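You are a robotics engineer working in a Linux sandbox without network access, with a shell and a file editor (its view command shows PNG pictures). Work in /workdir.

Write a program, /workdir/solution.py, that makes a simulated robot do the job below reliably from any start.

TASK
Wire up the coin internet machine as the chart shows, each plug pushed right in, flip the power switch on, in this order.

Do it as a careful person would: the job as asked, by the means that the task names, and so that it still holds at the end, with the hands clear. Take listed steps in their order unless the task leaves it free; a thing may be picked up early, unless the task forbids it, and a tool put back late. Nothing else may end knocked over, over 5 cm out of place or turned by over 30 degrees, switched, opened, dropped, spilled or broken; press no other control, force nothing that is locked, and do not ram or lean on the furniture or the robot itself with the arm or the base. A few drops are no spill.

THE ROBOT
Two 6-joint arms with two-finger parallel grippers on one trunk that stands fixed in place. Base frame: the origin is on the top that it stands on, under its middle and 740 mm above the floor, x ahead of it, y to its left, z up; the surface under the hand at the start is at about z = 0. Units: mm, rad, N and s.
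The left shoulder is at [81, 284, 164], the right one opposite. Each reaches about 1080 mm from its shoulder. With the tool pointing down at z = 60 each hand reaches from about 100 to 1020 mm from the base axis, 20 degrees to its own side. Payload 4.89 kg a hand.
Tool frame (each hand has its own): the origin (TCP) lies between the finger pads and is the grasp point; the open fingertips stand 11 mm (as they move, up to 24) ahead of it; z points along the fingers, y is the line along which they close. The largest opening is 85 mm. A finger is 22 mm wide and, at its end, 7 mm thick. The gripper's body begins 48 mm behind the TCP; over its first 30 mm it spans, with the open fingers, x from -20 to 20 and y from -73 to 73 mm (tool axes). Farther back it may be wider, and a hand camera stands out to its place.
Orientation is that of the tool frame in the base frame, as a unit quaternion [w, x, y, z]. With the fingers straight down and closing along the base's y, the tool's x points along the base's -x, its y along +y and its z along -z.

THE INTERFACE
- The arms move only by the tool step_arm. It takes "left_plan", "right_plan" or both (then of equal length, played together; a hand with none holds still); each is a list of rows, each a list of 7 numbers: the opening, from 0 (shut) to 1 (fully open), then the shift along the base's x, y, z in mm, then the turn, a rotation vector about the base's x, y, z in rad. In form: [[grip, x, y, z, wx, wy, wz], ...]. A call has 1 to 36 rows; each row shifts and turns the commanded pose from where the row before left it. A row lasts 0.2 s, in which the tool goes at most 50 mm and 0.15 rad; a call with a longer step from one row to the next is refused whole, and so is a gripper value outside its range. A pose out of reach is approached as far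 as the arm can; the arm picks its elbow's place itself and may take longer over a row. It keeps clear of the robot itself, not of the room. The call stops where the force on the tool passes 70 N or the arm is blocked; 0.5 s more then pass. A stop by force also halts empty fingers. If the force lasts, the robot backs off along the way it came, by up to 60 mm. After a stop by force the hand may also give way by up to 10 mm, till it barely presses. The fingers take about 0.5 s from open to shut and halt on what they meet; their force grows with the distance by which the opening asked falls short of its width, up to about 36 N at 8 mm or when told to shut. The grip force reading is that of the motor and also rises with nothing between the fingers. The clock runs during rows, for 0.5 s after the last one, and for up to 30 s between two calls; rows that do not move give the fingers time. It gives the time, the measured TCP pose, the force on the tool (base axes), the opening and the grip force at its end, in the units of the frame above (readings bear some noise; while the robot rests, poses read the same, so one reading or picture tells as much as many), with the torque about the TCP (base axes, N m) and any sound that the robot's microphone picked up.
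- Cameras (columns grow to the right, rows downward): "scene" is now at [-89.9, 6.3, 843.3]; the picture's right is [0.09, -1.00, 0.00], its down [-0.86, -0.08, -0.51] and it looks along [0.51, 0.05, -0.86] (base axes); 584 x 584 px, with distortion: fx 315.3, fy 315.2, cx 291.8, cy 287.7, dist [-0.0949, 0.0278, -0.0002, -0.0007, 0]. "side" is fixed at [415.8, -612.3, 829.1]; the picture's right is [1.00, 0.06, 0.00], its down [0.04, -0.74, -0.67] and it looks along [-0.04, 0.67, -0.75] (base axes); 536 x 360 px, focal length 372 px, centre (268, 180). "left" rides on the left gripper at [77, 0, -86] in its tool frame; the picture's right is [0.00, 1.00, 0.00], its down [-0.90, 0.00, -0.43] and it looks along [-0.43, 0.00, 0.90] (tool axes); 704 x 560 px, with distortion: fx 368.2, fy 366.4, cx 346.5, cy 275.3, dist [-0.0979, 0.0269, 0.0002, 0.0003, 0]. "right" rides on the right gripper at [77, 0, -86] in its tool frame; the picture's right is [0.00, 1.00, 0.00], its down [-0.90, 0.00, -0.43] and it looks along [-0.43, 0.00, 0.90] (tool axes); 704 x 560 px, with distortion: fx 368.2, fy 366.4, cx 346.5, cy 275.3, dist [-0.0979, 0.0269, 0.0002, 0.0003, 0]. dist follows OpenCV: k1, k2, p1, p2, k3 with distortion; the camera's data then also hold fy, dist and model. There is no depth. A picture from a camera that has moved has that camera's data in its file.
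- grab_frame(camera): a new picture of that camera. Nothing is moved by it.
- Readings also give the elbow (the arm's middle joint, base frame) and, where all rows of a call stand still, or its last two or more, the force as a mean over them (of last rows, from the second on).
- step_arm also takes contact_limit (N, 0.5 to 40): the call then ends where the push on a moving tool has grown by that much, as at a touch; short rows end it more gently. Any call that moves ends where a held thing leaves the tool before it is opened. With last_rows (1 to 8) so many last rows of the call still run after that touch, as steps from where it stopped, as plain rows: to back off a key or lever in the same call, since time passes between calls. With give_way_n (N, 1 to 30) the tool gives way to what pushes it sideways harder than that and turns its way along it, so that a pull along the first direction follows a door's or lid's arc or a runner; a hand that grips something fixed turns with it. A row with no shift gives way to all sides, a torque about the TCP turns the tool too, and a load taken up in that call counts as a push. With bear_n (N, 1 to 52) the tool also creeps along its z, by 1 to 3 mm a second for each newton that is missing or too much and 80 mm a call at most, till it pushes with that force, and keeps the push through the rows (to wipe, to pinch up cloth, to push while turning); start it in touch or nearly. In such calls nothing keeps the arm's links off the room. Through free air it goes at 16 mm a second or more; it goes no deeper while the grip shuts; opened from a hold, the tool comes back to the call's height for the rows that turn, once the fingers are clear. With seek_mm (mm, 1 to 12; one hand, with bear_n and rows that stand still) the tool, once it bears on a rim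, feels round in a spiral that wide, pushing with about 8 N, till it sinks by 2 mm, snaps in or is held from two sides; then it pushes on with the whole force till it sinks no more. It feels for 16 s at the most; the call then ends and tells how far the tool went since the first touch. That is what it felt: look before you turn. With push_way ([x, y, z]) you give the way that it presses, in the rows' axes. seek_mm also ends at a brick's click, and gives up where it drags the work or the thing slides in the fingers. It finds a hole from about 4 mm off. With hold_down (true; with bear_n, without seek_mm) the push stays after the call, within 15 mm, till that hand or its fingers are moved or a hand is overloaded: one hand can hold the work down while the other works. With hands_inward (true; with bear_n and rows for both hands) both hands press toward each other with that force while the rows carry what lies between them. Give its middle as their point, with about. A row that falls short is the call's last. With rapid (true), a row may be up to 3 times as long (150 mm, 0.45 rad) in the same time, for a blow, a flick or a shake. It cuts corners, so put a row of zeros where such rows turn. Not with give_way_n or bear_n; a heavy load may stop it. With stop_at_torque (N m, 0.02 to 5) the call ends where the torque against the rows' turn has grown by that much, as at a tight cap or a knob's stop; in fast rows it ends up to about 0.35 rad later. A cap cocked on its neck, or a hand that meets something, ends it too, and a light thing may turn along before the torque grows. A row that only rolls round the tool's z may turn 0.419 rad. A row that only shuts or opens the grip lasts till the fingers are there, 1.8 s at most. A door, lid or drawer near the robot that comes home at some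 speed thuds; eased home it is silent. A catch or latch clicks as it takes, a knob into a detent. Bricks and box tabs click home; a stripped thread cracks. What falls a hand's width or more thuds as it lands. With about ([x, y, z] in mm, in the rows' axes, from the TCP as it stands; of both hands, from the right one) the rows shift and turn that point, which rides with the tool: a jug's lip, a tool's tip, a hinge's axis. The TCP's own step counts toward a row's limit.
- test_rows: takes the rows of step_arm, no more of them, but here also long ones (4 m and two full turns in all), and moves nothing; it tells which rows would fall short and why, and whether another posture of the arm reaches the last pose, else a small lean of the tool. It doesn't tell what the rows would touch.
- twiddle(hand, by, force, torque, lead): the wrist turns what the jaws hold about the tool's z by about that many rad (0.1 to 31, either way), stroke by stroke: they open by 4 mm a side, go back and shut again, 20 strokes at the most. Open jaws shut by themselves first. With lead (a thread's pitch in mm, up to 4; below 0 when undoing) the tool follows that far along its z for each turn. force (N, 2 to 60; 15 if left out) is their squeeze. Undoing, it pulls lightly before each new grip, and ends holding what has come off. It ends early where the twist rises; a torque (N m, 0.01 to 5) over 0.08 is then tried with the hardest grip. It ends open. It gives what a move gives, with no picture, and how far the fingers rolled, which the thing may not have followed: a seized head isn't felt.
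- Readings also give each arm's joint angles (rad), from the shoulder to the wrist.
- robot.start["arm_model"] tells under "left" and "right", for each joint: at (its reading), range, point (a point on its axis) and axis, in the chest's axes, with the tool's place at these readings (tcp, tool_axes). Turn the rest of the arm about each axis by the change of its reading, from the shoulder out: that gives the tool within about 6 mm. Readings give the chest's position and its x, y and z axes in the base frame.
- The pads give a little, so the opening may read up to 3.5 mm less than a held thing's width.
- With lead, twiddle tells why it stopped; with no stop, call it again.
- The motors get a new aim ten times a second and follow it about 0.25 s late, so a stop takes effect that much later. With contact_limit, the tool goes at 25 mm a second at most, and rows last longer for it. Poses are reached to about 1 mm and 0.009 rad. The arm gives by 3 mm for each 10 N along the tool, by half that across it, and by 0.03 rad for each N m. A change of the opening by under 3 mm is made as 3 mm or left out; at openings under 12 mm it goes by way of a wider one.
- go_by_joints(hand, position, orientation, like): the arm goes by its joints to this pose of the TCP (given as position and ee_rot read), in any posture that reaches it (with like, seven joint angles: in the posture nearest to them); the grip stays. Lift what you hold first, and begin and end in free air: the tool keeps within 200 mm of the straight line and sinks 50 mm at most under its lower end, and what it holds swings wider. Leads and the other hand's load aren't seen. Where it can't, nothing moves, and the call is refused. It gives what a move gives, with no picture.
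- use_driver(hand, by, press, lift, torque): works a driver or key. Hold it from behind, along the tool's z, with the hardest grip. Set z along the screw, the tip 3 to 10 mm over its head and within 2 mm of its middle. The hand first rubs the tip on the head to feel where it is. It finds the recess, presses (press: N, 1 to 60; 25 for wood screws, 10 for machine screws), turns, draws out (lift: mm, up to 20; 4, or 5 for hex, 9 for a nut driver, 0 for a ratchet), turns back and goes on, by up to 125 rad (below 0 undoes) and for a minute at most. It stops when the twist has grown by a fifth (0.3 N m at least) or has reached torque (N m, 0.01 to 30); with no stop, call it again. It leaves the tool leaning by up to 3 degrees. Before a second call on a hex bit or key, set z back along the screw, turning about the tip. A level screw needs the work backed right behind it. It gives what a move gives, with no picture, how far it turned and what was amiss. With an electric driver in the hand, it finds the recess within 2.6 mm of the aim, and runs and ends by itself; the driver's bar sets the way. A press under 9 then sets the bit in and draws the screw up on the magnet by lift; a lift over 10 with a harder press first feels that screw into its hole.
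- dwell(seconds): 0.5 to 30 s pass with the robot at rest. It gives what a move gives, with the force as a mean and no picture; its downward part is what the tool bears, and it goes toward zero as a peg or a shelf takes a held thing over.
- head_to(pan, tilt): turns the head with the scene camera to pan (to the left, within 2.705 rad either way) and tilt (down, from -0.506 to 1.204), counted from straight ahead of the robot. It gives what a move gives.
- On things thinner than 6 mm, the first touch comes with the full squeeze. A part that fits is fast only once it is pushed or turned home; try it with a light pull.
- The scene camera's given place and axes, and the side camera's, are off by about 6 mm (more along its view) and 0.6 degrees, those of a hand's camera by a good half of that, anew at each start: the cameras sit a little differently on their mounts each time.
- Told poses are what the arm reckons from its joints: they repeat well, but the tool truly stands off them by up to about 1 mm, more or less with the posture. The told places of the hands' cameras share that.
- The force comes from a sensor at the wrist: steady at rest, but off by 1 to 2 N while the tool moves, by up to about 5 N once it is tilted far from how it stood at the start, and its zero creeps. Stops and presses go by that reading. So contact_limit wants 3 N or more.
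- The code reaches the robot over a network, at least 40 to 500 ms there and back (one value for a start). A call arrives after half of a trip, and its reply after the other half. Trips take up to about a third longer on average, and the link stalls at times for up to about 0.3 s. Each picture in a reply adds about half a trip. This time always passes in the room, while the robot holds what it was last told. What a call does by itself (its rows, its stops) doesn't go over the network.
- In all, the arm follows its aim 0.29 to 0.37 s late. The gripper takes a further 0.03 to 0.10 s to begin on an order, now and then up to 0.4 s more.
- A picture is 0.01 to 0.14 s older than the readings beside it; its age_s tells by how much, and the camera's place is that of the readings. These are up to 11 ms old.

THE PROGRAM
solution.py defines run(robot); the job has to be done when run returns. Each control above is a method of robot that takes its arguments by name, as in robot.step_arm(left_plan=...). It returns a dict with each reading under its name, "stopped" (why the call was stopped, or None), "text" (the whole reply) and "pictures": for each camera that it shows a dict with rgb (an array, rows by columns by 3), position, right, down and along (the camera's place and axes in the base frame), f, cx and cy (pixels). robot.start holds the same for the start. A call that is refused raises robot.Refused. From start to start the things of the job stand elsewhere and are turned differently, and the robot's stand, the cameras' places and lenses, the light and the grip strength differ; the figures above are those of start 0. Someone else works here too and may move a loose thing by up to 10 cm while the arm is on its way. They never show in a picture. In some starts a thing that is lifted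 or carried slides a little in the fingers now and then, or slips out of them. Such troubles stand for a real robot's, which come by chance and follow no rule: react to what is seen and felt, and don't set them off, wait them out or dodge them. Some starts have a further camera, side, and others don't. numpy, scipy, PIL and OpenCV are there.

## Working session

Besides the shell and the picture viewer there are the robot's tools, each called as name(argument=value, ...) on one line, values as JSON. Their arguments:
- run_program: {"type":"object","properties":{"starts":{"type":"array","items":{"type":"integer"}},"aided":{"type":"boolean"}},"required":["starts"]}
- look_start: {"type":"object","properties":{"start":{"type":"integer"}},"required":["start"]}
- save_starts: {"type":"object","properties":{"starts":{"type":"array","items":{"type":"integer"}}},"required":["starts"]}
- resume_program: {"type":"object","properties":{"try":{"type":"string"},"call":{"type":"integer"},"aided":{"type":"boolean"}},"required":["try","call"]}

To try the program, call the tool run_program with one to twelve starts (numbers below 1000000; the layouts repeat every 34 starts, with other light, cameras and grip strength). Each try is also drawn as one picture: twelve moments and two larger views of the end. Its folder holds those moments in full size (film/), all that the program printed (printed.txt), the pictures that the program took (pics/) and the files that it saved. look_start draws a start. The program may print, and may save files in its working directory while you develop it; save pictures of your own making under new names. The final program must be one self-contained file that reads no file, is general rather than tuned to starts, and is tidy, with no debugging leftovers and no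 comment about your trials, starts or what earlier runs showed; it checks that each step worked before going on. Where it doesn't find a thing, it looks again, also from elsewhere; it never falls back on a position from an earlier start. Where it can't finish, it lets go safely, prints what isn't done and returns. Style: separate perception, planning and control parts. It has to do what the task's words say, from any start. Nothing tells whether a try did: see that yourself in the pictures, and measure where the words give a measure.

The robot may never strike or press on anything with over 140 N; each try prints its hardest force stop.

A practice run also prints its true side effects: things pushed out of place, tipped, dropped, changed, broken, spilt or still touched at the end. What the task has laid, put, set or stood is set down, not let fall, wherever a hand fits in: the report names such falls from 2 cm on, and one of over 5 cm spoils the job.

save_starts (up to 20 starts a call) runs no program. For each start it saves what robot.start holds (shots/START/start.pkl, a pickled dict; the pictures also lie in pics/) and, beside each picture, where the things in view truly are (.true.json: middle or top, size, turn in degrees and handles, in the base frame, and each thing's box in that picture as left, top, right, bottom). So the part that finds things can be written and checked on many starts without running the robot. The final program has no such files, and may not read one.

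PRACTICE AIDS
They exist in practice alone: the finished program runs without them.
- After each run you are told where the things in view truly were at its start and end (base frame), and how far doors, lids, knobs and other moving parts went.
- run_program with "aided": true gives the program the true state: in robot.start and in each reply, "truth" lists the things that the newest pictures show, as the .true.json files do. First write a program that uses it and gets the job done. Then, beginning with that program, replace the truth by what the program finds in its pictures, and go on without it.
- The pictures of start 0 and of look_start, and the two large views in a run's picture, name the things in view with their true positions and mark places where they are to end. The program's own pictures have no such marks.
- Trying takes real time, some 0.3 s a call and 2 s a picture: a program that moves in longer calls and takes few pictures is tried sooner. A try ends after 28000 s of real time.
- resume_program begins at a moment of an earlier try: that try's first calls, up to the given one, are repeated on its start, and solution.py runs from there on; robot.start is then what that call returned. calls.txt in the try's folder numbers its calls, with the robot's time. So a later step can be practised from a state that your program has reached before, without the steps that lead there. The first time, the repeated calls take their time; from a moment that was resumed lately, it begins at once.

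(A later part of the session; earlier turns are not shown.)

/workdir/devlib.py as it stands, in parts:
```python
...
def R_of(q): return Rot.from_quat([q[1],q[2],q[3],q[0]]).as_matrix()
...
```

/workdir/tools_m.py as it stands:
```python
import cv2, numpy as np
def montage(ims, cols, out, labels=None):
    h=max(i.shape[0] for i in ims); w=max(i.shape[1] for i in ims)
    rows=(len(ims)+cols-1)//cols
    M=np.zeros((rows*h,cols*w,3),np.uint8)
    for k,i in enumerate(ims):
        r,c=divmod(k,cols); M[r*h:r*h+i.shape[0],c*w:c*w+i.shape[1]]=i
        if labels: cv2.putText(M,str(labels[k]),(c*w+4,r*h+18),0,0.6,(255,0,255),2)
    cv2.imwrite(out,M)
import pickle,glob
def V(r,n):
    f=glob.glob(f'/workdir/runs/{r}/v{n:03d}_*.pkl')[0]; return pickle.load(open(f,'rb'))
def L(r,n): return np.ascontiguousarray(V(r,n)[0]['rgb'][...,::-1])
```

View /workdir/tmp/a.png

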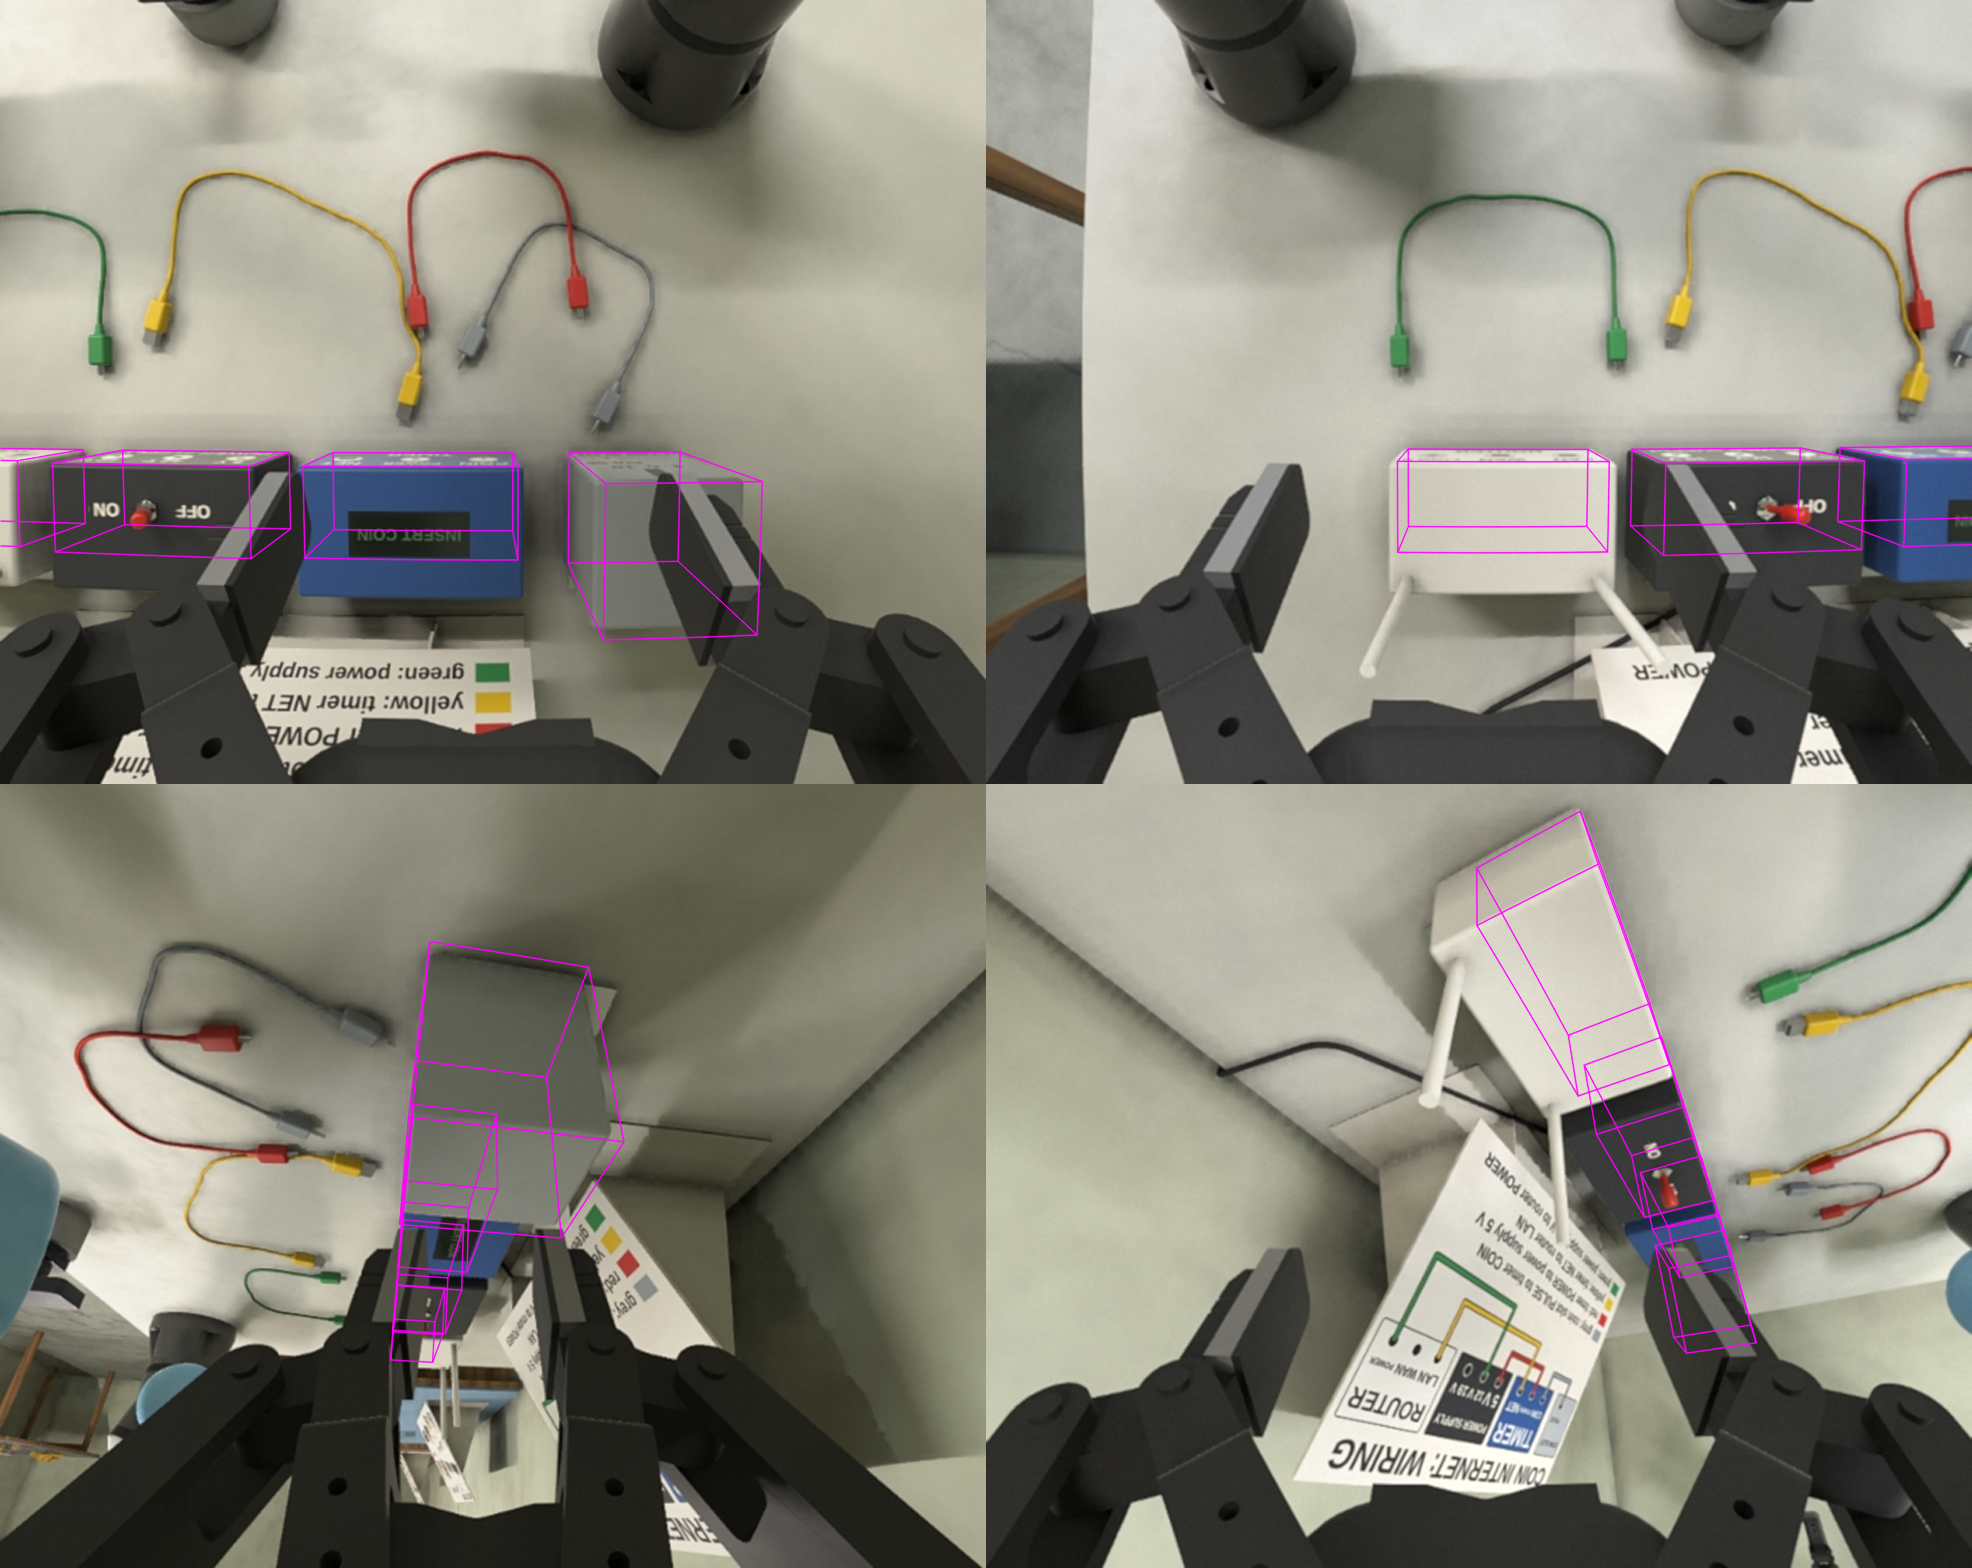

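View /workdir/tmp/b.png

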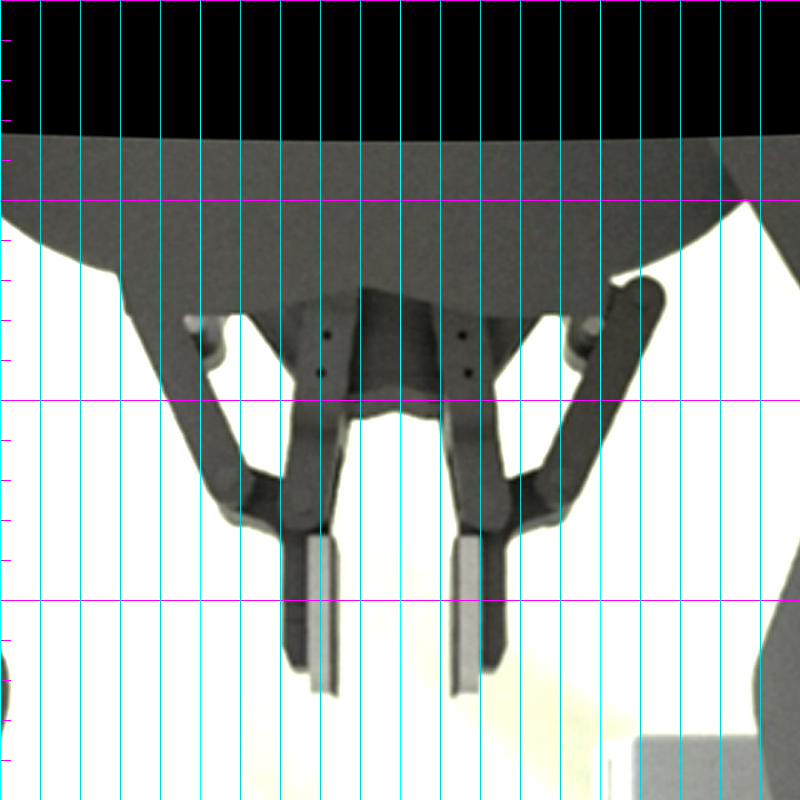

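```bash
cd /workdir; cat > tmp/g.py <<'E'
import sys; sys.path.insert(0,'/workdir')
from tools_m import *
ims=[]
for r,n in [('007_start0',1),('007_start9',1),('007_start3',1),('007_start19',1),('007_start10',1),('005_start8',2),('005_start8',7),('004_start0',4),('004_start0',2)]:
    rgb=cv2.GaussianBlur(V(r,n)[0]['rgb'].astype(np.float32),(0,0),.8)+4
    s=np.log(rgb[...,2]/np.sqrt(rgb[...,0]*rgb[...,1]))
    w=np.median(s[:280]); print(r,n,w)
    ims.append(cv2.applyColorMap(np.clip((s-w+.15)/.4*255,0,255).astype(np.uint8),cv2.COLORMAP_TURBO)[:420,50:650])
montage(ims,3,'tmp/a.png')
E
python tmp/g.py
```

```text
007_start0 1 -0.10468565
007_start9 1 -0.039511763
007_start3 1 -0.030485079
007_start19 1 -0.09044266
007_start10 1 -0.14475349
005_start8 2 -0.20896763
005_start8 7 -0.16592114
004_start0 4 -0.114018396
004_start0 2 -0.15877962
```

View /workdir/tmp/a.png

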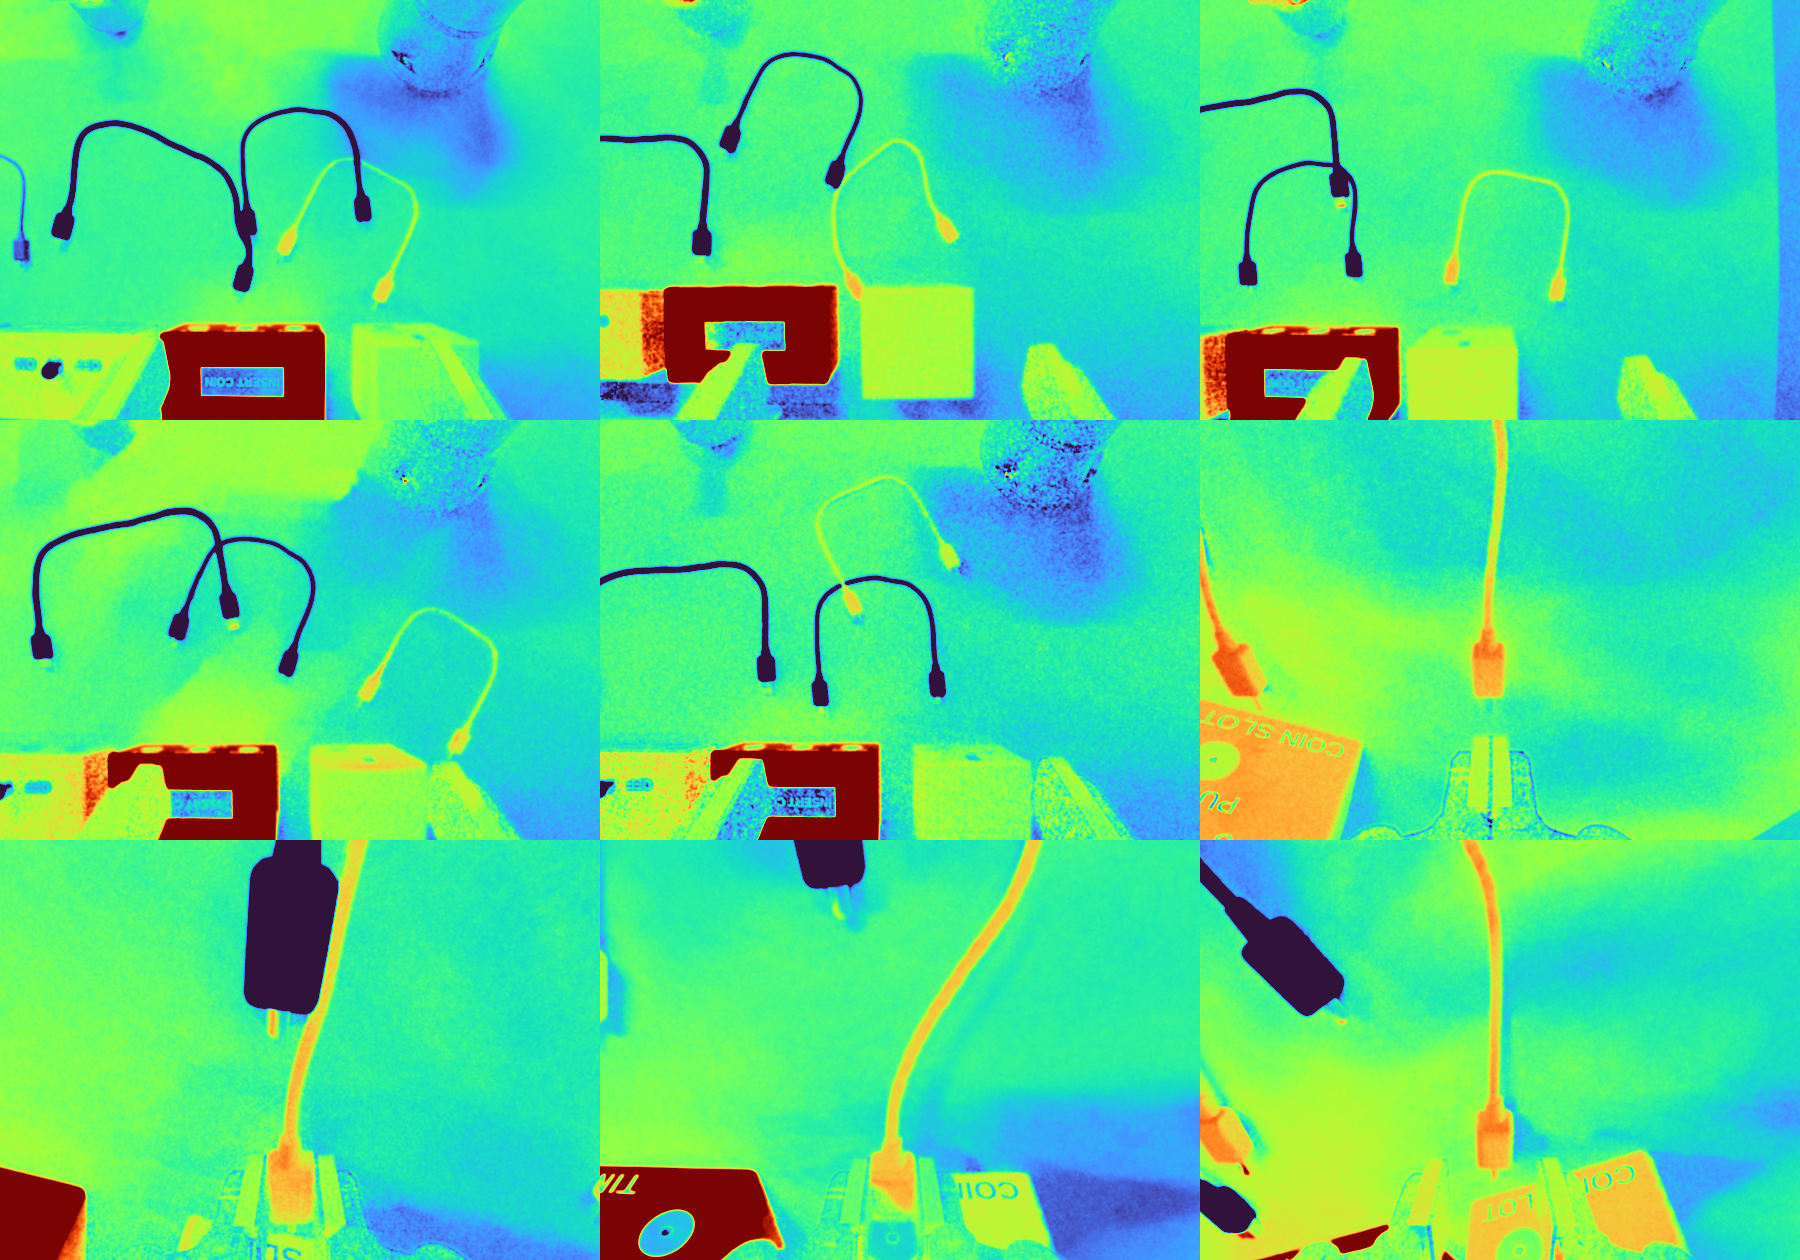

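```bash
cd /workdir; python -c "
import pickle,numpy as np
np.set_printoptions(precision=2,suppress=True)
for s in (0,9):
    d=pickle.load(open(f'shots/{s}/start.pkl','rb'))
    print(list(d.keys()), list(d['pictures']))
    if s==0:
      for j in d['arm_model']['left'].items(): print(j)
    print(d['chest position'], d['chest axes'])
    from devlib import R_of
    for h in ('left','right'):
        c=d['pictures'][h]; R=R_of(d[h+'_ee_rot']); print(R.T@(np.array(c['position'])-d[h+'_position']), R.T@np.array(c['along']), c['f'],c['rgb'].shape)
for s in range(34):
    d=pickle.load(open(f'shots/{s}/start.pkl','rb')); print(s,d['left_position'],d['right_position'],d['chest position'],[d['pictures'][h]['rgb'].shape[:2] for h in ('left','scene')], round(d['pictures']['left']['f']))
" | cut -c1-900
```

```text
['stopped', 'text', 'time_s', 'left_position', 'left_ee_rot', 'left_contact_force', 'left_torque', 'left_gripper_width', 'left_grip_force', 'left_joint angles', 'left_elbow', 'right_position', 'right_ee_rot', 'right_contact_force', 'right_torque', 'right_gripper_width', 'right_grip_force', 'right_joint angles', 'right_elbow', 'chest position', 'chest axes', 'head pan, tilt', 'pictures', 'arm_model'] ['scene', 'right', 'left', 'side']
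('at', [-0.15289, -0.10647, 0.0, 1.54915, 1.44304, 1.5708, -0.15359])
('range', [[-2.96706, 2.96706], [-1.65806, 1.95477], [0.0, 0.0], [0.03491, 2.86234], [-1.15192, 4.76475], [-2.96706, 2.96706], [-3.05433, 3.05433]])
('point', [[60.0, 420.0, 0.0], [81.0, 283.6, 0.0], [81.0, 283.6, 0.0], [16.4, 406.2, 422.6], [400.7, 465.4, 472.7], [420.0, 339.9, 472.7], [518.9, 355.1, 372.8]])
('axis', [[0.0, 0.0, -1.0], [-0.1523, 0.9883, 0.0], [0.0, 0.0, 0.0], [-0.1523, 0.9883, 0.0], [0.1523, -0.9883, 0.0], [0.9883, 0.1523, 0.0004], [-0.0004, -0.0001, 1.0]])
('slides', [False, False, False, False, False, False, False])
('tcp', [518.9, 355.2, 230.7])
('tool_axes', [[-1.0, 0.0007, -0.0004], [0.0007, 1.0, 0.0001], [0.0004, 0.0001, -1.0]])
[-0.2, 0.1, 164.0] [[1.0, 0.0, 0.0], [0.0, 1.0, 0.0], [0.0, 0.0, 1.0]]
[ 77.8   0.  -86.3] [-0.4  0.   0.9] 368.2 (560, 704, 3)
[ 77.4  -0.6 -86. ] [-0.4  0.   0.9] 368.2 (560, 704, 3)
['stopped', 'text', 'time_s', 'left_position', 'left_ee_rot', 'left_contact_force', 'left_torque', 'left_gripper_width', 'left_grip_force', 'left_joint angles', 'left_elbow', 'right_position', 'right_ee_rot', 'right_contact_force', 'right_torque', 'right_gripper_width', 'right_grip_force', 'right_joint angles', 'right_elbow', 'chest position', 'chest axes', 'head pan, tilt', 'pictures', 'arm_model'] ['scene', 'right', 'left', 'side']
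[0.2, 0.1, 164.0] [[1.0, 0.0, 0.0], [0.0, 1.0, 0.0], [0.0, 0.0, 1.0]]
[ 76.4  -0.9 -86.3] [-0.4 -0.   0.9] 368.2 (560, 704, 3)
[ 75.7  -0.6 -86. ] [-0.4  0.   0.9] 368.2 (560, 704, 3)
0 [519.0, 355.3, 394.7] [554.6, -84.4, 375.2] [-0.2, 0.1, 164.0] [(560, 704), (584, 584)] 368
1 [455.3, 134.9, 432.2] [522.2, -205.1, 387.2] [0.1, -0.1, 163.9] [(560, 704), (584, 584)] 368
2 [478.2, 292.7, 430.8] [464.2, -101.2, 384.7] [-0.2, 0.1, 164.0] [(560, 704), (584, 584)] 368
3 [469.4, 70.6, 392.1] [506.6, -315.1, 389.5] [0.2, 0.0, 164.0] [(560, 704), (584, 584)] 368
4 [515.8, 343.5, 415.9] [462.7, -106.5, 370.6] [0.1, 0.0, 163.9] [(560, 704), (584, 584)] 368
5 [489.8, 273.1, 357.2] [538.9, -154.9, 367.3] [-0.0, 0.3, 164.3] [(560, 704), (584, 584)] 368
6 [476.5, 296.5, 450.5] [465.4, -92.2, 395.1] [0.2, 0.1, 163.7] [(560, 704), (584, 584)] 368
7 [503.4, 248.4, 389.7] [445.5, -164.9, 433.1] [0.1, 0.1, 164.0] [(560, 704), (584, 584)] 368
8 [475.6, 297.6, 435.1] [461.4, -111.6, 405.3] [-0.0, 0.2, 164.0] [(560, 704), (584, 584)] 368
9 [451.7, 146.2, 415.5] [447.1, -160.7, 423.5] [0.2, 0.1, 164.0] [(560, 704), (584, 584)] 368
10 [481.4, 288.4, 389.1] [520.0, -211.2, 371.0] [0.0, 0.1, 163.9] [(560, 704), (584, 584)] 368
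11 [600.3, 412.1, 355.7] [523.1, -201.9, 365.1] [-0.1, -0.1, 164.0] [(560, 704), (584, 584)] 368
12 [498.2, 258.4, 438.4] [375.3, -100.9, 440.5] [-0.0, 0.0, 164.1] [(560, 704), (584, 584)] 368
13 [627.1, 431.5, 351.1] [527.0, -191.7, 379.6] [-0.1, -0.1, 164.0] [(560, 704), (584, 584)] 368
14 [557.5, 311.6, 361.5] [374.3, -104.8, 448.1] [0.2, -0.2, 164.1] [(560, 704), (584, 584)] 368
15 [466.4, 312.0, 425.4] [523.8, -200.2, 380.1] [0.1, 0.0, 164.0] [(560, 704), (584, 584)] 368
16 [546.8, 378.7, 413.1] [455.3, -133.5, 399.0] [0.1, 0.0, 164.0] [(560, 704), (584, 584)] 368
17 [488.8, 274.4, 394.9] [526.9, -193.2, 405.7] [-0.2, -0.1, 164.0] [(560, 704), (584, 584)] 368
18 [485.9, 281.4, 449.9] [541.1, -147.8, 370.6] [-0.2, -0.2, 164.1] [(560, 704), (584, 584)] 368
19 [521.8, 304.3, 343.1] [443.8, -169.5, 442.9] [-0.1, 0.1, 164.0] [(560, 704), (584, 584)] 368
20 [478.6, 292.7, 365.5] [445.6, -163.9, 434.1] [0.1, 0.1, 164.1] [(560, 704), (584, 584)] 368
21 [538.5, 253.8, 381.1] [457.2, -128.7, 411.0] [0.1, 0.0, 163.9] [(560, 704), (584, 584)] 368
22 [497.0, 260.8, 412.8] [525.0, -197.3, 356.2] [-0.1, -0.0, 164.1] [(560, 704), (584, 584)] 368
23 [495.6, 263.1, 397.4] [449.6, -154.1, 406.1] [-0.0, -0.1, 163.9] [(560, 704), (584, 584)] 368
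24 [537.0, 162.7, 347.7] [506.0, -408.1, 365.3] [0.1, -0.2, 164.3] [(560, 704), (584, 584)] 368
25 [495.3, 264.1, 350.7] [465.2, -93.4, 402.7] [-0.1, -0.0, 164.1] [(560, 704), (584, 584)] 368
26 [509.6, 234.6, 398.6] [465.7, -93.9, 373.8] [-0.0, -0.1, 163.9] [(560, 704), (584, 584)] 368
27 [428.9, 203.3, 444.5] [381.7, -74.1, 422.9] [0.0, -0.1, 163.9] [(560, 704), (584, 584)] 368
28 [577.7, 371.4, 344.8] [542.6, -143.1, 346.0] [0.1, 0.0, 164.0] [(560, 704), (584, 584)] 368
29 [497.8, 259.8, 433.0] [465.2, -93.2, 352.3] [-0.0, -0.1, 164.1] [(560, 704), (584, 584)] 368
30 [480.2, 290.1, 369.7] [458.7, -123.8, 381.1] [-0.0, 0.0, 163.9] [(560, 704), (584, 584)] 368
31 [481.8, 287.6, 388.1] [527.8, -189.4, 394.1] [-0.0, -0.0, 163.8] [(560, 704), (584, 584)] 368
32 [503.4, 248.3, 402.2] [545.5, -130.9, 353.3] [-0.1, 0.2, 164.0] [(560, 704), (584, 584)] 368
33 [503.9, 245.5, 437.1] [507.3, -239.5, 414.5] [-0.1, -0.1, 163.9] [(560, 704), (584, 584)] 368
```

```bash
cd /workdir; cat > core.py <<'E'
"""Wires up the coin internet machine as its chart shows, then switches it on.

Lengths are in mm, forces in N, and angles in degrees unless they are rotation vectors.
A plug's frame lies in the middle of its body: x toward the pin, y across the width, z up.
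The machine's frame lies on the table under the 12 V socket: x into the boxes, y to the left.
"""
import itertools
from dataclasses import dataclass

import cv2
import numpy as np
from scipy import ndimage
from scipy.optimize import least_squares
from scipy.spatial.transform import Rotation

# ======================================================================================
# The job and the shapes of its things
# ======================================================================================

CHART = {
    "grey": ("coin PULSE", "timer COIN"),
    "red": ("timer POWER", "supply 5 V"),
    "yellow": ("timer NET", "router LAN"),
    "green": ("supply 12 V", "router POWER"),
}
SOCKETS = {
    "coin PULSE": (355, "jack"),
    "timer COIN": (255, "jack"),
    "timer POWER": (200, "barrel"),
    "timer NET": (145, "net"),
    "supply 5 V": (55, "barrel"),
    "supply 12 V": (0, "barrel"),
    "supply 19 V": (-55, "barrel"),
    "router LAN": (-145, "net"),
    "router WAN": (-200, "net"),
    "router POWER": (-255, "barrel"),
}
SOCKET_HEIGHT = 40.0
CASES = {
    "coin": ((0, 330, 0), (95, 420, 140)),
    "timer": ((0, 117, 0), (100, 283, 80)),
    "supply": ((0, -82, 0), (100, 82, 80)),
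    "router": ((0, -284, 0), (100, -116, 78)),
    "switch": ((25, -18, 80), (45, 18, 112)),
    "left antenna": ((80, -140, 78), (115, -95, 205)),
    "right antenna": ((80, -305, 78), (115, -260, 205)),
    "chart": ((145, -170, 0), (340, 370, 330)),
}
SWITCH_PIVOT = np.array([35.0, 0.0, 82.0])
SWITCH_LEVER, SWITCH_THROW, KNOB_RADIUS = 24.0, 25.0, 6.0

BODY = np.array([14.0, 8.0, 7.0])
BODY_ROUNDING = 2.5
BOOT_LENGTH = 10.0
PIN_LENGTH = {"grey": 14.0, "red": 10.0, "yellow": 13.0, "green": 10.0}
CORD_SPAN = {"grey": 220.0, "red": 230.0, "yellow": 330.0, "green": 290.0}

FINGERTIP = 24.0
FINGER_HALF_WIDTH = 11.0
FULL_OPENING = 85.0
OPENING = 28.0
ARM_GIVE = 0.3
SIDES = {"left": 1.0, "right": -1.0}


class Setback(Exception):
    """A step did not work out; the job looks again and goes on from there."""


# ======================================================================================
# Geometry
# ======================================================================================

def turn(axis, degrees):
    return Rotation.from_euler(axis, degrees, degrees=True).as_matrix()


def pointing_down(tilt=0.0, yaw=0.0):
    """Tool axes with the fingers down and leaning ahead by tilt."""
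    return turn("z", yaw) @ turn("y", -tilt) @ np.diag([-1.0, 1.0, -1.0])


def grid(*axes):
    return np.stack(np.meshgrid(*axes, indexing="ij"), -1).astype(float)


class Pose:
    def __init__(self, p=(0, 0, 0), R=np.eye(3)):
        self.p = np.array(p, float)
        self.R = np.array(R, float)

    def __matmul__(self, other):
        return Pose(self.p + self.R @ other.p, self.R @ other.R)

    def inverse(self):
        return Pose(-self.R.T @ self.p, self.R.T)

    def place(self, points):
        return np.asarray(points, float) @ self.R.T + self.p

    def local(self, points):
        return (np.asarray(points, float) - self.p) @ self.R

    def shifted(self, x=0.0, y=0.0, z=0.0):
        """Moved along the outer frame's axes."""
        return Pose(self.p + (x, y, z), self.R)

    def ahead(self, x=0.0, y=0.0, z=0.0):
        """Moved along its own axes."""
        return Pose(self.place((x, y, z)), self.R)

    def varied(self, change):
        return self @ Pose(change[:3], Rotation.from_rotvec(change[3:]).as_matrix())

    def raised_to(self, height):
        return self.shifted(z=max(0.0, height - self.p[2]))

    def towards(self, other, share):
        swing = Rotation.from_matrix(other.R @ self.R.T).as_rotvec()
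        return Pose(self.p + share * (other.p - self.p),
                    Rotation.from_rotvec(share * swing).as_matrix() @ self.R)

    def distance(self, other):
        return float(np.linalg.norm(other.p - self.p))

    def angle(self, other):
        return float(np.degrees(Rotation.from_matrix(other.R @ self.R.T).magnitude()))

    @property
    def heading(self):
        """Turn about the vertical, read from the y axis, which stays level."""
        return float(np.degrees(np.arctan2(-self.R[0, 1], self.R[1, 1])))


def lying(x, y, heading):
    return Pose((x, y, BODY[2]), turn("z", heading))


class Block:
    def __init__(self, pose, low, high):
        low, high = np.array(low, float), np.array(high, float)
        self.pose = pose.ahead(*(low + high) / 2)
        self.half = (high - low) / 2

    def distance(self, points):
        gaps = np.abs(self.pose.local(points)) - self.half
        return np.linalg.norm(np.maximum(gaps, 0), axis=-1) + np.minimum(gaps.max(-1), 0)

    def entry(self, origin, rays, margin=0.0):
        """How far each ray runs before it enters the block; infinite where it misses."""
        start, half = self.pose.local(origin), self.half + margin
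        inverse = 1 / (rays @ self.pose.R + 1e-9)
        a, b = (-half - start) * inverse, (half - start) * inverse
        near, far = np.minimum(a, b).max(-1), np.maximum(a, b).min(-1)
        return np.where((near < far) & (far > 0), near, np.inf)

    def lattice(self, spacing):
        axes = [np.linspace(-h, h, int(np.ceil(2 * h / spacing)) + 1) for h in self.half]
        points = grid(*axes).reshape(-1, 3)
        return self.pose.place(points[(np.abs(points) > self.half - 1e-6).any(1)])


class Machine:
    def __init__(self, pose):
        self.pose = pose
        self.blocks = {name: Block(pose, *case) for name, case in CASES.items()}

    def socket(self, name):
        return self.pose.ahead(0, SOCKETS[name][0], SOCKET_HEIGHT)

    def seat(self, name):
        """Pose of a plug that is right in."""
        return self.socket(name).ahead(-BODY[0])

    def knob(self, on):
        lever = turn("x", SWITCH_THROW if on else -SWITCH_THROW) @ (0, 0, SWITCH_LEVER)
        return self.pose.place(SWITCH_PIVOT + lever)


def finger_blocks(opening):
    """Fingers and knuckles in the tool's frame."""
    gap, width = opening / 2, FINGER_HALF_WIDTH
    parts = [(width, gap, gap + 7.5, 18, FINGERTIP), (width, gap, gap + 14.5, -15, 18),
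             (15, gap, gap + 34, -30, -15), (20, gap, 50 + gap / 2, -48, -30)]
    return [Block(Pose(), (-x, min(s * inner, s * outer), back), (x, max(s * inner, s * outer), front))
            for x, inner, outer, back, front in parts for s in (1, -1)]


PALM = Block(Pose(), (-20, -70, -85), (20, 70, -48))
HAND_REAR = (PALM, Block(Pose(), (-39, -39, -170), (39, 39, -78)),
             Block(Pose(), (39, -25, -130), (100, 25, -70)),
             Block(Pose(), (-55, -55, -300), (55, 55, -170)))


# ======================================================================================
# Perception
# ======================================================================================

def ramp(values, low, high):
    return np.clip((values - low) / (high - low), 0, 1)


class View:
    """A picture with its camera; a hand's view also knows where the tool stood."""

    def __init__(self, picture, correction=np.zeros(6), mount=None, opening=OPENING):
        self.picture, self.mount, self.opening = picture, mount, opening
        self.rgb = np.asarray(picture["rgb"], np.float32)
        self.told = self.pose_of(picture)
        self.focal = np.array([picture["f"], picture.get("fy", picture["f"])], float)
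        self.centre = np.array([picture["cx"], picture["cy"]], float)
        self.lens = np.array(picture.get("dist", np.zeros(5)), float)
        self.camera = self.told.varied(correction)
        self.tool = None if mount is None else self.told @ mount.inverse()
        self.maps = {}

    @staticmethod
    def pose_of(picture):
        axes = np.array([picture["right"], picture["down"], picture["along"]], float).T
        return Pose(picture["position"], Rotation.from_matrix(axes).as_matrix())

    def corrected(self, correction):
        return View(self.picture, correction, self.mount, self.opening)

    def project(self, points, camera=None):
        local = (camera or self.camera).local(points)
        flat = local[..., :2] / np.maximum(local[..., 2:], 1.0)
        x, y = np.moveaxis(np.clip(flat, -4, 4), -1, 0)
        k1, k2, p1, p2, k3 = self.lens
        r2 = x * x + y * y
        radial = 1 + r2 * (k1 + r2 * (k2 + r2 * k3))
        bent = (x * radial + 2 * p1 * x * y + p2 * (r2 + 2 * x * x),
                y * radial + p1 * (r2 + 2 * y * y) + 2 * p2 * x * y)
        return np.stack(bent, -1) * self.focal + self.centre

    def rays(self, pixels):
        matrix = np.array([[self.focal[0], 0, self.centre[0]], [0, self.focal[1], self.centre[1]], [0, 0, 1]])
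        flat = cv2.undistortPoints(np.asarray(pixels, float).reshape(-1, 1, 2), matrix, self.lens)[:, 0]
        rays = np.c_[flat, np.ones(len(flat))] @ self.camera.R.T
        return rays / np.linalg.norm(rays, axis=1, keepdims=True)

    def on_level(self, pixels, height):
        rays = self.rays(pixels)
        return self.camera.p + rays * ((height - self.camera.p[2]) / np.minimum(rays[:, 2:], -1e-3))

    def sample(self, image, points):
        pixels = self.project(points)
        return ndimage.map_coordinates(image, [pixels[..., 1], pixels[..., 0]], order=1)

    def own_hand(self):
        return [] if self.tool is None else [
            Block(self.tool @ part.pose, -part.half, part.half) for part in [*finger_blocks(self.opening), PALM]]

    def shows(self, points, blocks=(), margin=2.0, border=3):
        """Which points lie in the picture and not behind the fingers or the given blocks."""
        offsets = np.asarray(points, float) - self.camera.p
        ranges = np.linalg.norm(offsets, axis=-1)
        pixels = self.project(points)
        seen = ((pixels > border) & (pixels < np.array(self.rgb.shape[1::-1]) - 1 - border)).all(-1)
        for block in [*blocks, *self.own_hand()]:
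            seen &= block.entry(self.camera.p, offsets / ranges[..., None], margin) > ranges
        return seen

    def colour(self, name):
        """A map that is about 1 on things of that colour and 0 elsewhere."""
        if not self.maps:
            self.maps = colour_maps(self.rgb)
        return self.maps[name]


def colour_maps(rgb):
    smooth = cv2.GaussianBlur(rgb, (0, 0), 0.6) + 6
    brightest, dimmest = smooth.max(2), smooth.min(2)
    plain = (dimmest > 0.68 * brightest) & (brightest > 0.4 * np.percentile(brightest, 90))
    white = np.median(smooth[plain] / brightest[plain][:, None], axis=0)
    r, g, b = np.moveaxis(smooth / white, -1, 0)
    top = np.maximum(np.maximum(r, g), b) + 6
    maps = {
        "red": ramp((r - 1.25 * np.maximum(g, b)) / top, 0.0, 0.42) * ramp(b / g, 0.5, 0.65),
        "yellow": ramp((np.minimum(0.85 * r, g) - b) / top, 0.06, 0.5) * ramp(g / r, 0.5, 0.62),
        "green": ramp((g - np.maximum(r, b)) / top, 0.06, 0.4),
        "blue": ramp((b - np.maximum(r, g)) / top, 0.15, 0.4),
    }
    vivid = ndimage.maximum_filter(sum(maps.values()), 3) > 0.12
    blueness = np.log(b / np.sqrt(r * g))
    table = np.where(vivid | ~plain, 0, blueness)[::4, ::4]
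    coded = np.uint8(np.clip(table * 400 + 128, 0, 255))
    ground = cv2.resize((cv2.medianBlur(coded, 29) - np.float32(128)) / 400, rgb.shape[1::-1])
    maps["grey"] = np.where(vivid, 0, np.clip((blueness - ground) / 0.12, -0.5, 1.5))
    maps["light"] = smooth.mean(2)
    return {name: image.astype(np.float32) for name, image in maps.items()}


def find_machine(views):
    """A rough pose of the machine from the blue timer case, or None."""
    low, high = (np.array(corner, float) for corner in CASES["timer"])
    middle = np.array([*(low + high)[:2] / 2, high[2]])
    top = grid(np.linspace(3, high[0] - 3, 9), np.linspace(low[1] + 3, high[1] - 3, 13), [high[2]]).reshape(-1, 3)
    around = grid([-45, -30, high[0] + 5, high[0] + 15], np.linspace(low[1], high[1], 9), [high[2]]).reshape(-1, 3)
    beside = grid(np.linspace(10, high[0], 9), [low[1] - 8, high[1] + 8], [high[2]]).reshape(-1, 3)
    outside = np.vstack([around, beside])
    best, best_score = None, 0.45
    for view in views:
        labels, count = ndimage.label(ndimage.binary_opening(view.colour("blue") > 0.7, iterations=2))
        if not count:
            continue
        rows, columns = np.nonzero(labels == np.argmax(np.bincount(labels.ravel())[1:]) + 1)
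        guess = np.median(view.on_level(np.c_[columns, rows], high[2]), axis=0) - middle
        origins = guess + grid(np.arange(-60, 61, 3), np.arange(-60, 61, 3), [0]).reshape(-1, 1, 3)
        blue = view.colour("blue")
        scores = view.sample(blue, origins + top).mean(1) - view.sample(blue, origins + outside).mean(1)
        if scores.max() > best_score:
            best, best_score = origins[scores.argmax(), 0], scores.max()
    return None if best is None else Machine(Pose(best))


def find_hole(view, socket, kind, reach, upper_part=False):
    """The middle of a socket's hole on the machine's face, or None."""
    step, radius = 0.25, 7.5 if upper_part and kind != "net" else 8.5 if upper_part else 10.0

    def square(half):
        return np.arange(-half, half + step / 2, step)

    z, y = np.moveaxis(grid(square(radius), square(radius)), -1, 0)
    outside = {"jack": np.hypot(y, z) - 2.2, "barrel": np.hypot(y, z) - 3.2,
               "net": np.maximum(abs(y) - 6.3, abs(z) - 4.4)}[kind]
    used = (np.hypot(y, z) <= radius) & ((z > -2.5) | (not upper_part))
    span = square(radius + reach)
    face = socket.place(grid([0], span, span)[0].transpose(1, 0, 2))
    match = cv2.matchTemplate(view.sample(view.colour("light"), face), np.float32(ramp(outside, -0.6, 0.6)),
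                              cv2.TM_CCOEFF_NORMED, mask=np.float32(used))
    match = np.nan_to_num(match, posinf=0, neginf=0)
    row, column = np.unravel_index(match.argmax(), match.shape)
    if match.max() < 0.8 or not (0 < row < len(match) - 1 and 0 < column < len(match) - 1):
        return None
    return socket.place((0, column * step - reach, row * step - reach))


def calibrate(views, machine):
    """A hand camera's mounting error and the machine's pose, from the sockets that it sees."""
    correction = np.zeros(6)
    for reach in (22, 8):
        sightings = []
        for view in (view.corrected(correction) for view in views):
            for name, (offset, kind) in SOCKETS.items():
                socket = machine.socket(name)
                hole = find_hole(view, socket, kind, reach) if view.shows(socket.p, margin=6, border=25) else None
                if hole is not None:
                    sightings.append((view, (0, offset, SOCKET_HEIGHT), view.project(hole)))
        if len(sightings) < 7:
            raise Setback("too few sockets are in sight")

        def errors(x):
            pose = Pose(x[6:9], turn("z", x[9]))
            misses = [view.project(pose.place(point), view.told.varied(x[:6])) - pixel
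                      for view, point, pixel in sightings]
            return np.r_[np.ravel(misses) / 0.4, x[:3] / 4, x[3:6] / 0.008, x[8] / 0.4]

        start = np.r_[correction, machine.pose.p, machine.pose.heading]
        fit = least_squares(errors, start, loss="soft_l1", x_scale="jac")
        correction, machine = fit.x[:6], Machine(Pose(fit.x[6:9], turn("z", fit.x[9])))
    if np.median(np.abs(fit.fun[:2 * len(sightings)])) > 1.5:
        raise Setback("the sockets do not fit the machine")
    return correction, machine


def plug_surface():
    """Points that span the rounded body and the conical boot."""
    outward = grid(*[(0, 0.5, 1)] * 3).reshape(-1, 3)
    outward = outward[outward.max(1) == 1]
    corner = BODY - BODY_ROUNDING + BODY_ROUNDING * outward / np.linalg.norm(outward, axis=1, keepdims=True)
    body = (grid(*[(-1, 1)] * 3).reshape(-1, 1, 3) * corner).reshape(-1, 3)
    angles = np.linspace(0, 2 * np.pi, 12, endpoint=False)
    boot = [np.c_[np.full(12, x), r * np.cos(angles), r * np.sin(angles)]
            for x, r in ((-BODY[0], 4.4), (-BODY[0] - BOOT_LENGTH, 2.9))]
    return body, np.vstack(boot)


PLUG_PARTS = plug_surface()


def hull_distance(pixels, corners):
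    """Signed distance of pixels from the convex outline of the corners."""
    hull = corners[cv2.convexHull(np.float32(corners), returnPoints=False)[:, 0]]
    edges = np.roll(hull, -1, 0) - hull
    normals = edges[:, ::-1] * (1, -1) / (np.linalg.norm(edges, axis=1, keepdims=True) + 1e-9)
    return (pixels @ normals.T - (hull * normals).sum(1)).max(1)


def outline_distance(view, plug, pixels):
    return np.minimum(*(hull_distance(pixels, view.project(plug.place(part))) for part in PLUG_PARTS))


class Patch:
    """The pixels of one view around a plug that can tell the plug from its ground."""

    def __init__(self, view, colour, plug, machine, band, held):
        self.view = view
        span = view.camera.distance(plug)
        scale = view.focal[0] / span
        corners = view.project(plug.place(np.vstack(PLUG_PARTS)))
        low = np.maximum(corners.min(0) - band * scale - 3, 0).astype(int)
        high = np.minimum(corners.max(0) + band * scale + 3, np.array(view.rgb.shape[1::-1]) - 1).astype(int)
        pixels = grid(np.arange(low[0], high[0] + 1), np.arange(low[1], high[1] + 1)).reshape(-1, 2)
        outside = outline_distance(view, plug, pixels)
        near = np.abs(outside) < band * scale + 2
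        self.pixels, self.shown, self.contrast = pixels[:0], 0.0, 0.0
        if near.sum() < 60:
            return
        pixels, outside = pixels[near], outside[near]
        index = tuple(pixels[:, ::-1].astype(int).T)
        usable = sum(view.colour(other)[index] for other in CHART if other not in (colour, "grey")) < 0.15
        rays = view.rays(pixels)
        cord = Block(plug, (-45, -5, -5), (-BODY[0] - BOOT_LENGTH - 1, 5, 5))
        pin = Block(plug, (BODY[0], -3, -3), (BODY[0] + PIN_LENGTH[colour], 3, 3))
        for block in (cord, pin) if colour == "grey" else (cord,):
            usable &= np.isinf(block.entry(view.camera.p, rays)) | (outside < -1)
        if not held:
            for block in view.own_hand():
                usable &= np.isinf(block.entry(view.camera.p, rays, 2))
            for name, block in machine.blocks.items():
                alike = colour == "grey" and name in ("coin", "supply")
                usable &= block.entry(view.camera.p, rays, 2) >= (np.inf if alike else span - 12)
        values = view.colour(colour)[index]
        inner, outer = usable & (outside < -1), usable & (outside > 1)
        if min(inner.sum(), outer.sum()) < 15:
            return
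        ground, level = np.median(values[outer]), np.median(values[inner])
        self.shown = inner.sum() / (outside < -1).sum()
        self.contrast = level - ground
        self.pixels = pixels[usable]
        self.cover = ramp(values[usable], ground, ground + max(self.contrast, 0.5))

    def misfit(self, plug):
        if not len(self.pixels):
            return np.zeros(0)
        return 0.5 - 0.5 * np.tanh(outline_distance(self.view, plug, self.pixels) / 1.1) - self.cover


ON_TABLE, IN_SPACE, IN_HAND = (0, 1, 5), (0, 1, 2, 3, 4, 5), (0, 1)
FIT_SCALE = np.array([1, 1, 1, 0.06, 0.04, 0.04])


def fit_plug(views, colour, plug, machine, free, held=False):
    """Fits a plug's outline in the given degrees of freedom; gives its pose and a match from 0 to 1."""
    free = list(free)

    def varied(x):
        change = np.zeros(6)
        change[free] = x * FIT_SCALE[free]
        return plug.varied(change)

    x = np.zeros(len(free))
    for band in (5.0, 3.0):
        patches = [Patch(view, colour, varied(x), machine, band, held) for view in views]
        x = least_squares(lambda x: np.concatenate([0.08 * x, *(patch.misfit(varied(x)) for patch in patches)]),
                          x, jac=lambda x: slopes(patches, varied, x), loss="soft_l1", f_scale=0.3,
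                          max_nfev=20, xtol=1e-3, ftol=1e-4).x
    plug = varied(x)
    matches = [0.0 if patch.shown < 0.4 or patch.contrast < 0.4 else 1 - 2 * np.abs(patch.misfit(plug)).mean()
               for patch in patches]
    return plug, float(min(matches))


def slopes(patches, varied, x, step=0.05):
    def misfits(at):
        return np.concatenate([0.08 * at, *(patch.misfit(varied(at)) for patch in patches)])

    here = misfits(x)
    return np.column_stack([(misfits(x + step * unit) - here) / step for unit in np.eye(len(x))])


PLUG_INSIDE = np.vstack([grid((-11, -5, 0, 5, 11), (-5, 0, 5), [2]).reshape(-1, 3),
                         grid((-17, -20, -23, -27, -31), [0], [0]).reshape(-1, 3)])
PLUG_AROUND = np.vstack([grid((-20, -10, 0, 10), (-13, 13), [0]).reshape(-1, 3),
                         grid((21, 27, 33), (-4, 0, 4), [0]).reshape(-1, 3),
                         grid((-22, -28), (-8, 8), [0]).reshape(-1, 3)])


def match_plug(view, colour, spot, machine):
    """The best plug lying within a few mm of a spot, with its match."""
    centres = spot[:2] + grid(*[np.arange(-6, 7, 2)] * 2).reshape(-1, 2)
    headings = np.arange(-180, 180, 10)
    image = np.clip(view.colour(colour), 0, 1)

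    def cover(pattern):
        turned = np.stack([pattern @ turn("z", heading).T for heading in headings])
        return view.sample(image, np.c_[centres, np.full(len(centres), BODY[2])][:, None, None] + turned).mean(-1)

    scores = cover(PLUG_INSIDE) - 0.7 * cover(PLUG_AROUND)
    centre, heading = np.unravel_index(scores.argmax(), scores.shape)
    if scores.max() < 0.3:
        return None, 0.0
    return fit_plug([view], colour, lying(*centres[centre], headings[heading]), machine, ON_TABLE)


class TableMap:
    """A view spread out over the table, with what is hidden left out."""

    STEP = 2.0

    def __init__(self, view, machine):
        self.view, self.machine = view, machine
        self.points = grid(np.arange(90, 640, self.STEP), np.arange(-660, 660, self.STEP), [BODY[2]])[:, :, 0]
        self.seen = view.shows(self.points, machine.blocks.values())

    def spread(self, colour):
        return self.view.sample(self.view.colour(colour), self.points) * self.seen

    def plugs(self, colour, near=None):
        """The plugs of a colour that lie in view, each with its match, the best first."""
        image = self.spread(colour)
        blobs = ndimage.uniform_filter(np.minimum(image, 1), 6) - 0.6 * ndimage.uniform_filter(image, 24)
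        peaks = (blobs == ndimage.maximum_filter(blobs, 11)) & (blobs > 0.4)
        spots = self.points[peaks][np.argsort(-blobs[peaks])]
        if near is not None:
            spots = spots[np.linalg.norm(spots - near, axis=1) < 30]
        found = []
        for plug, match in sorted((match_plug(self.view, colour, spot, self.machine) for spot in spots[:6]),
                                  key=lambda result: -result[1]):
            if match > 0.55 and all(plug.distance(other) > 14 for other, _ in found):
                found.append((plug, match))
        return found

    def cord(self, colour):
        """The points of the table that a lead covers."""
        image = self.spread(colour)
        if colour == "grey":
            image = ndimage.white_tophat(ndimage.gaussian_filter(image, 0.5), 11)
        labels, _ = ndimage.label(image > 0.45, np.ones((3, 3)))
        return self.points[(labels > 0) & (np.bincount(labels.ravel())[labels] > 12)]


def switch_is_on(view, machine):
    """Which way the red knob leans; None if that cannot be seen."""
    patch = grid(*[(-2, 0, 2)] * 3).reshape(-1, 3)
    off, on = (view.sample(view.colour("red"), machine.knob(state) + patch).mean() for state in (False, True))
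    return None if abs(on - off) < 0.3 else bool(on > off)


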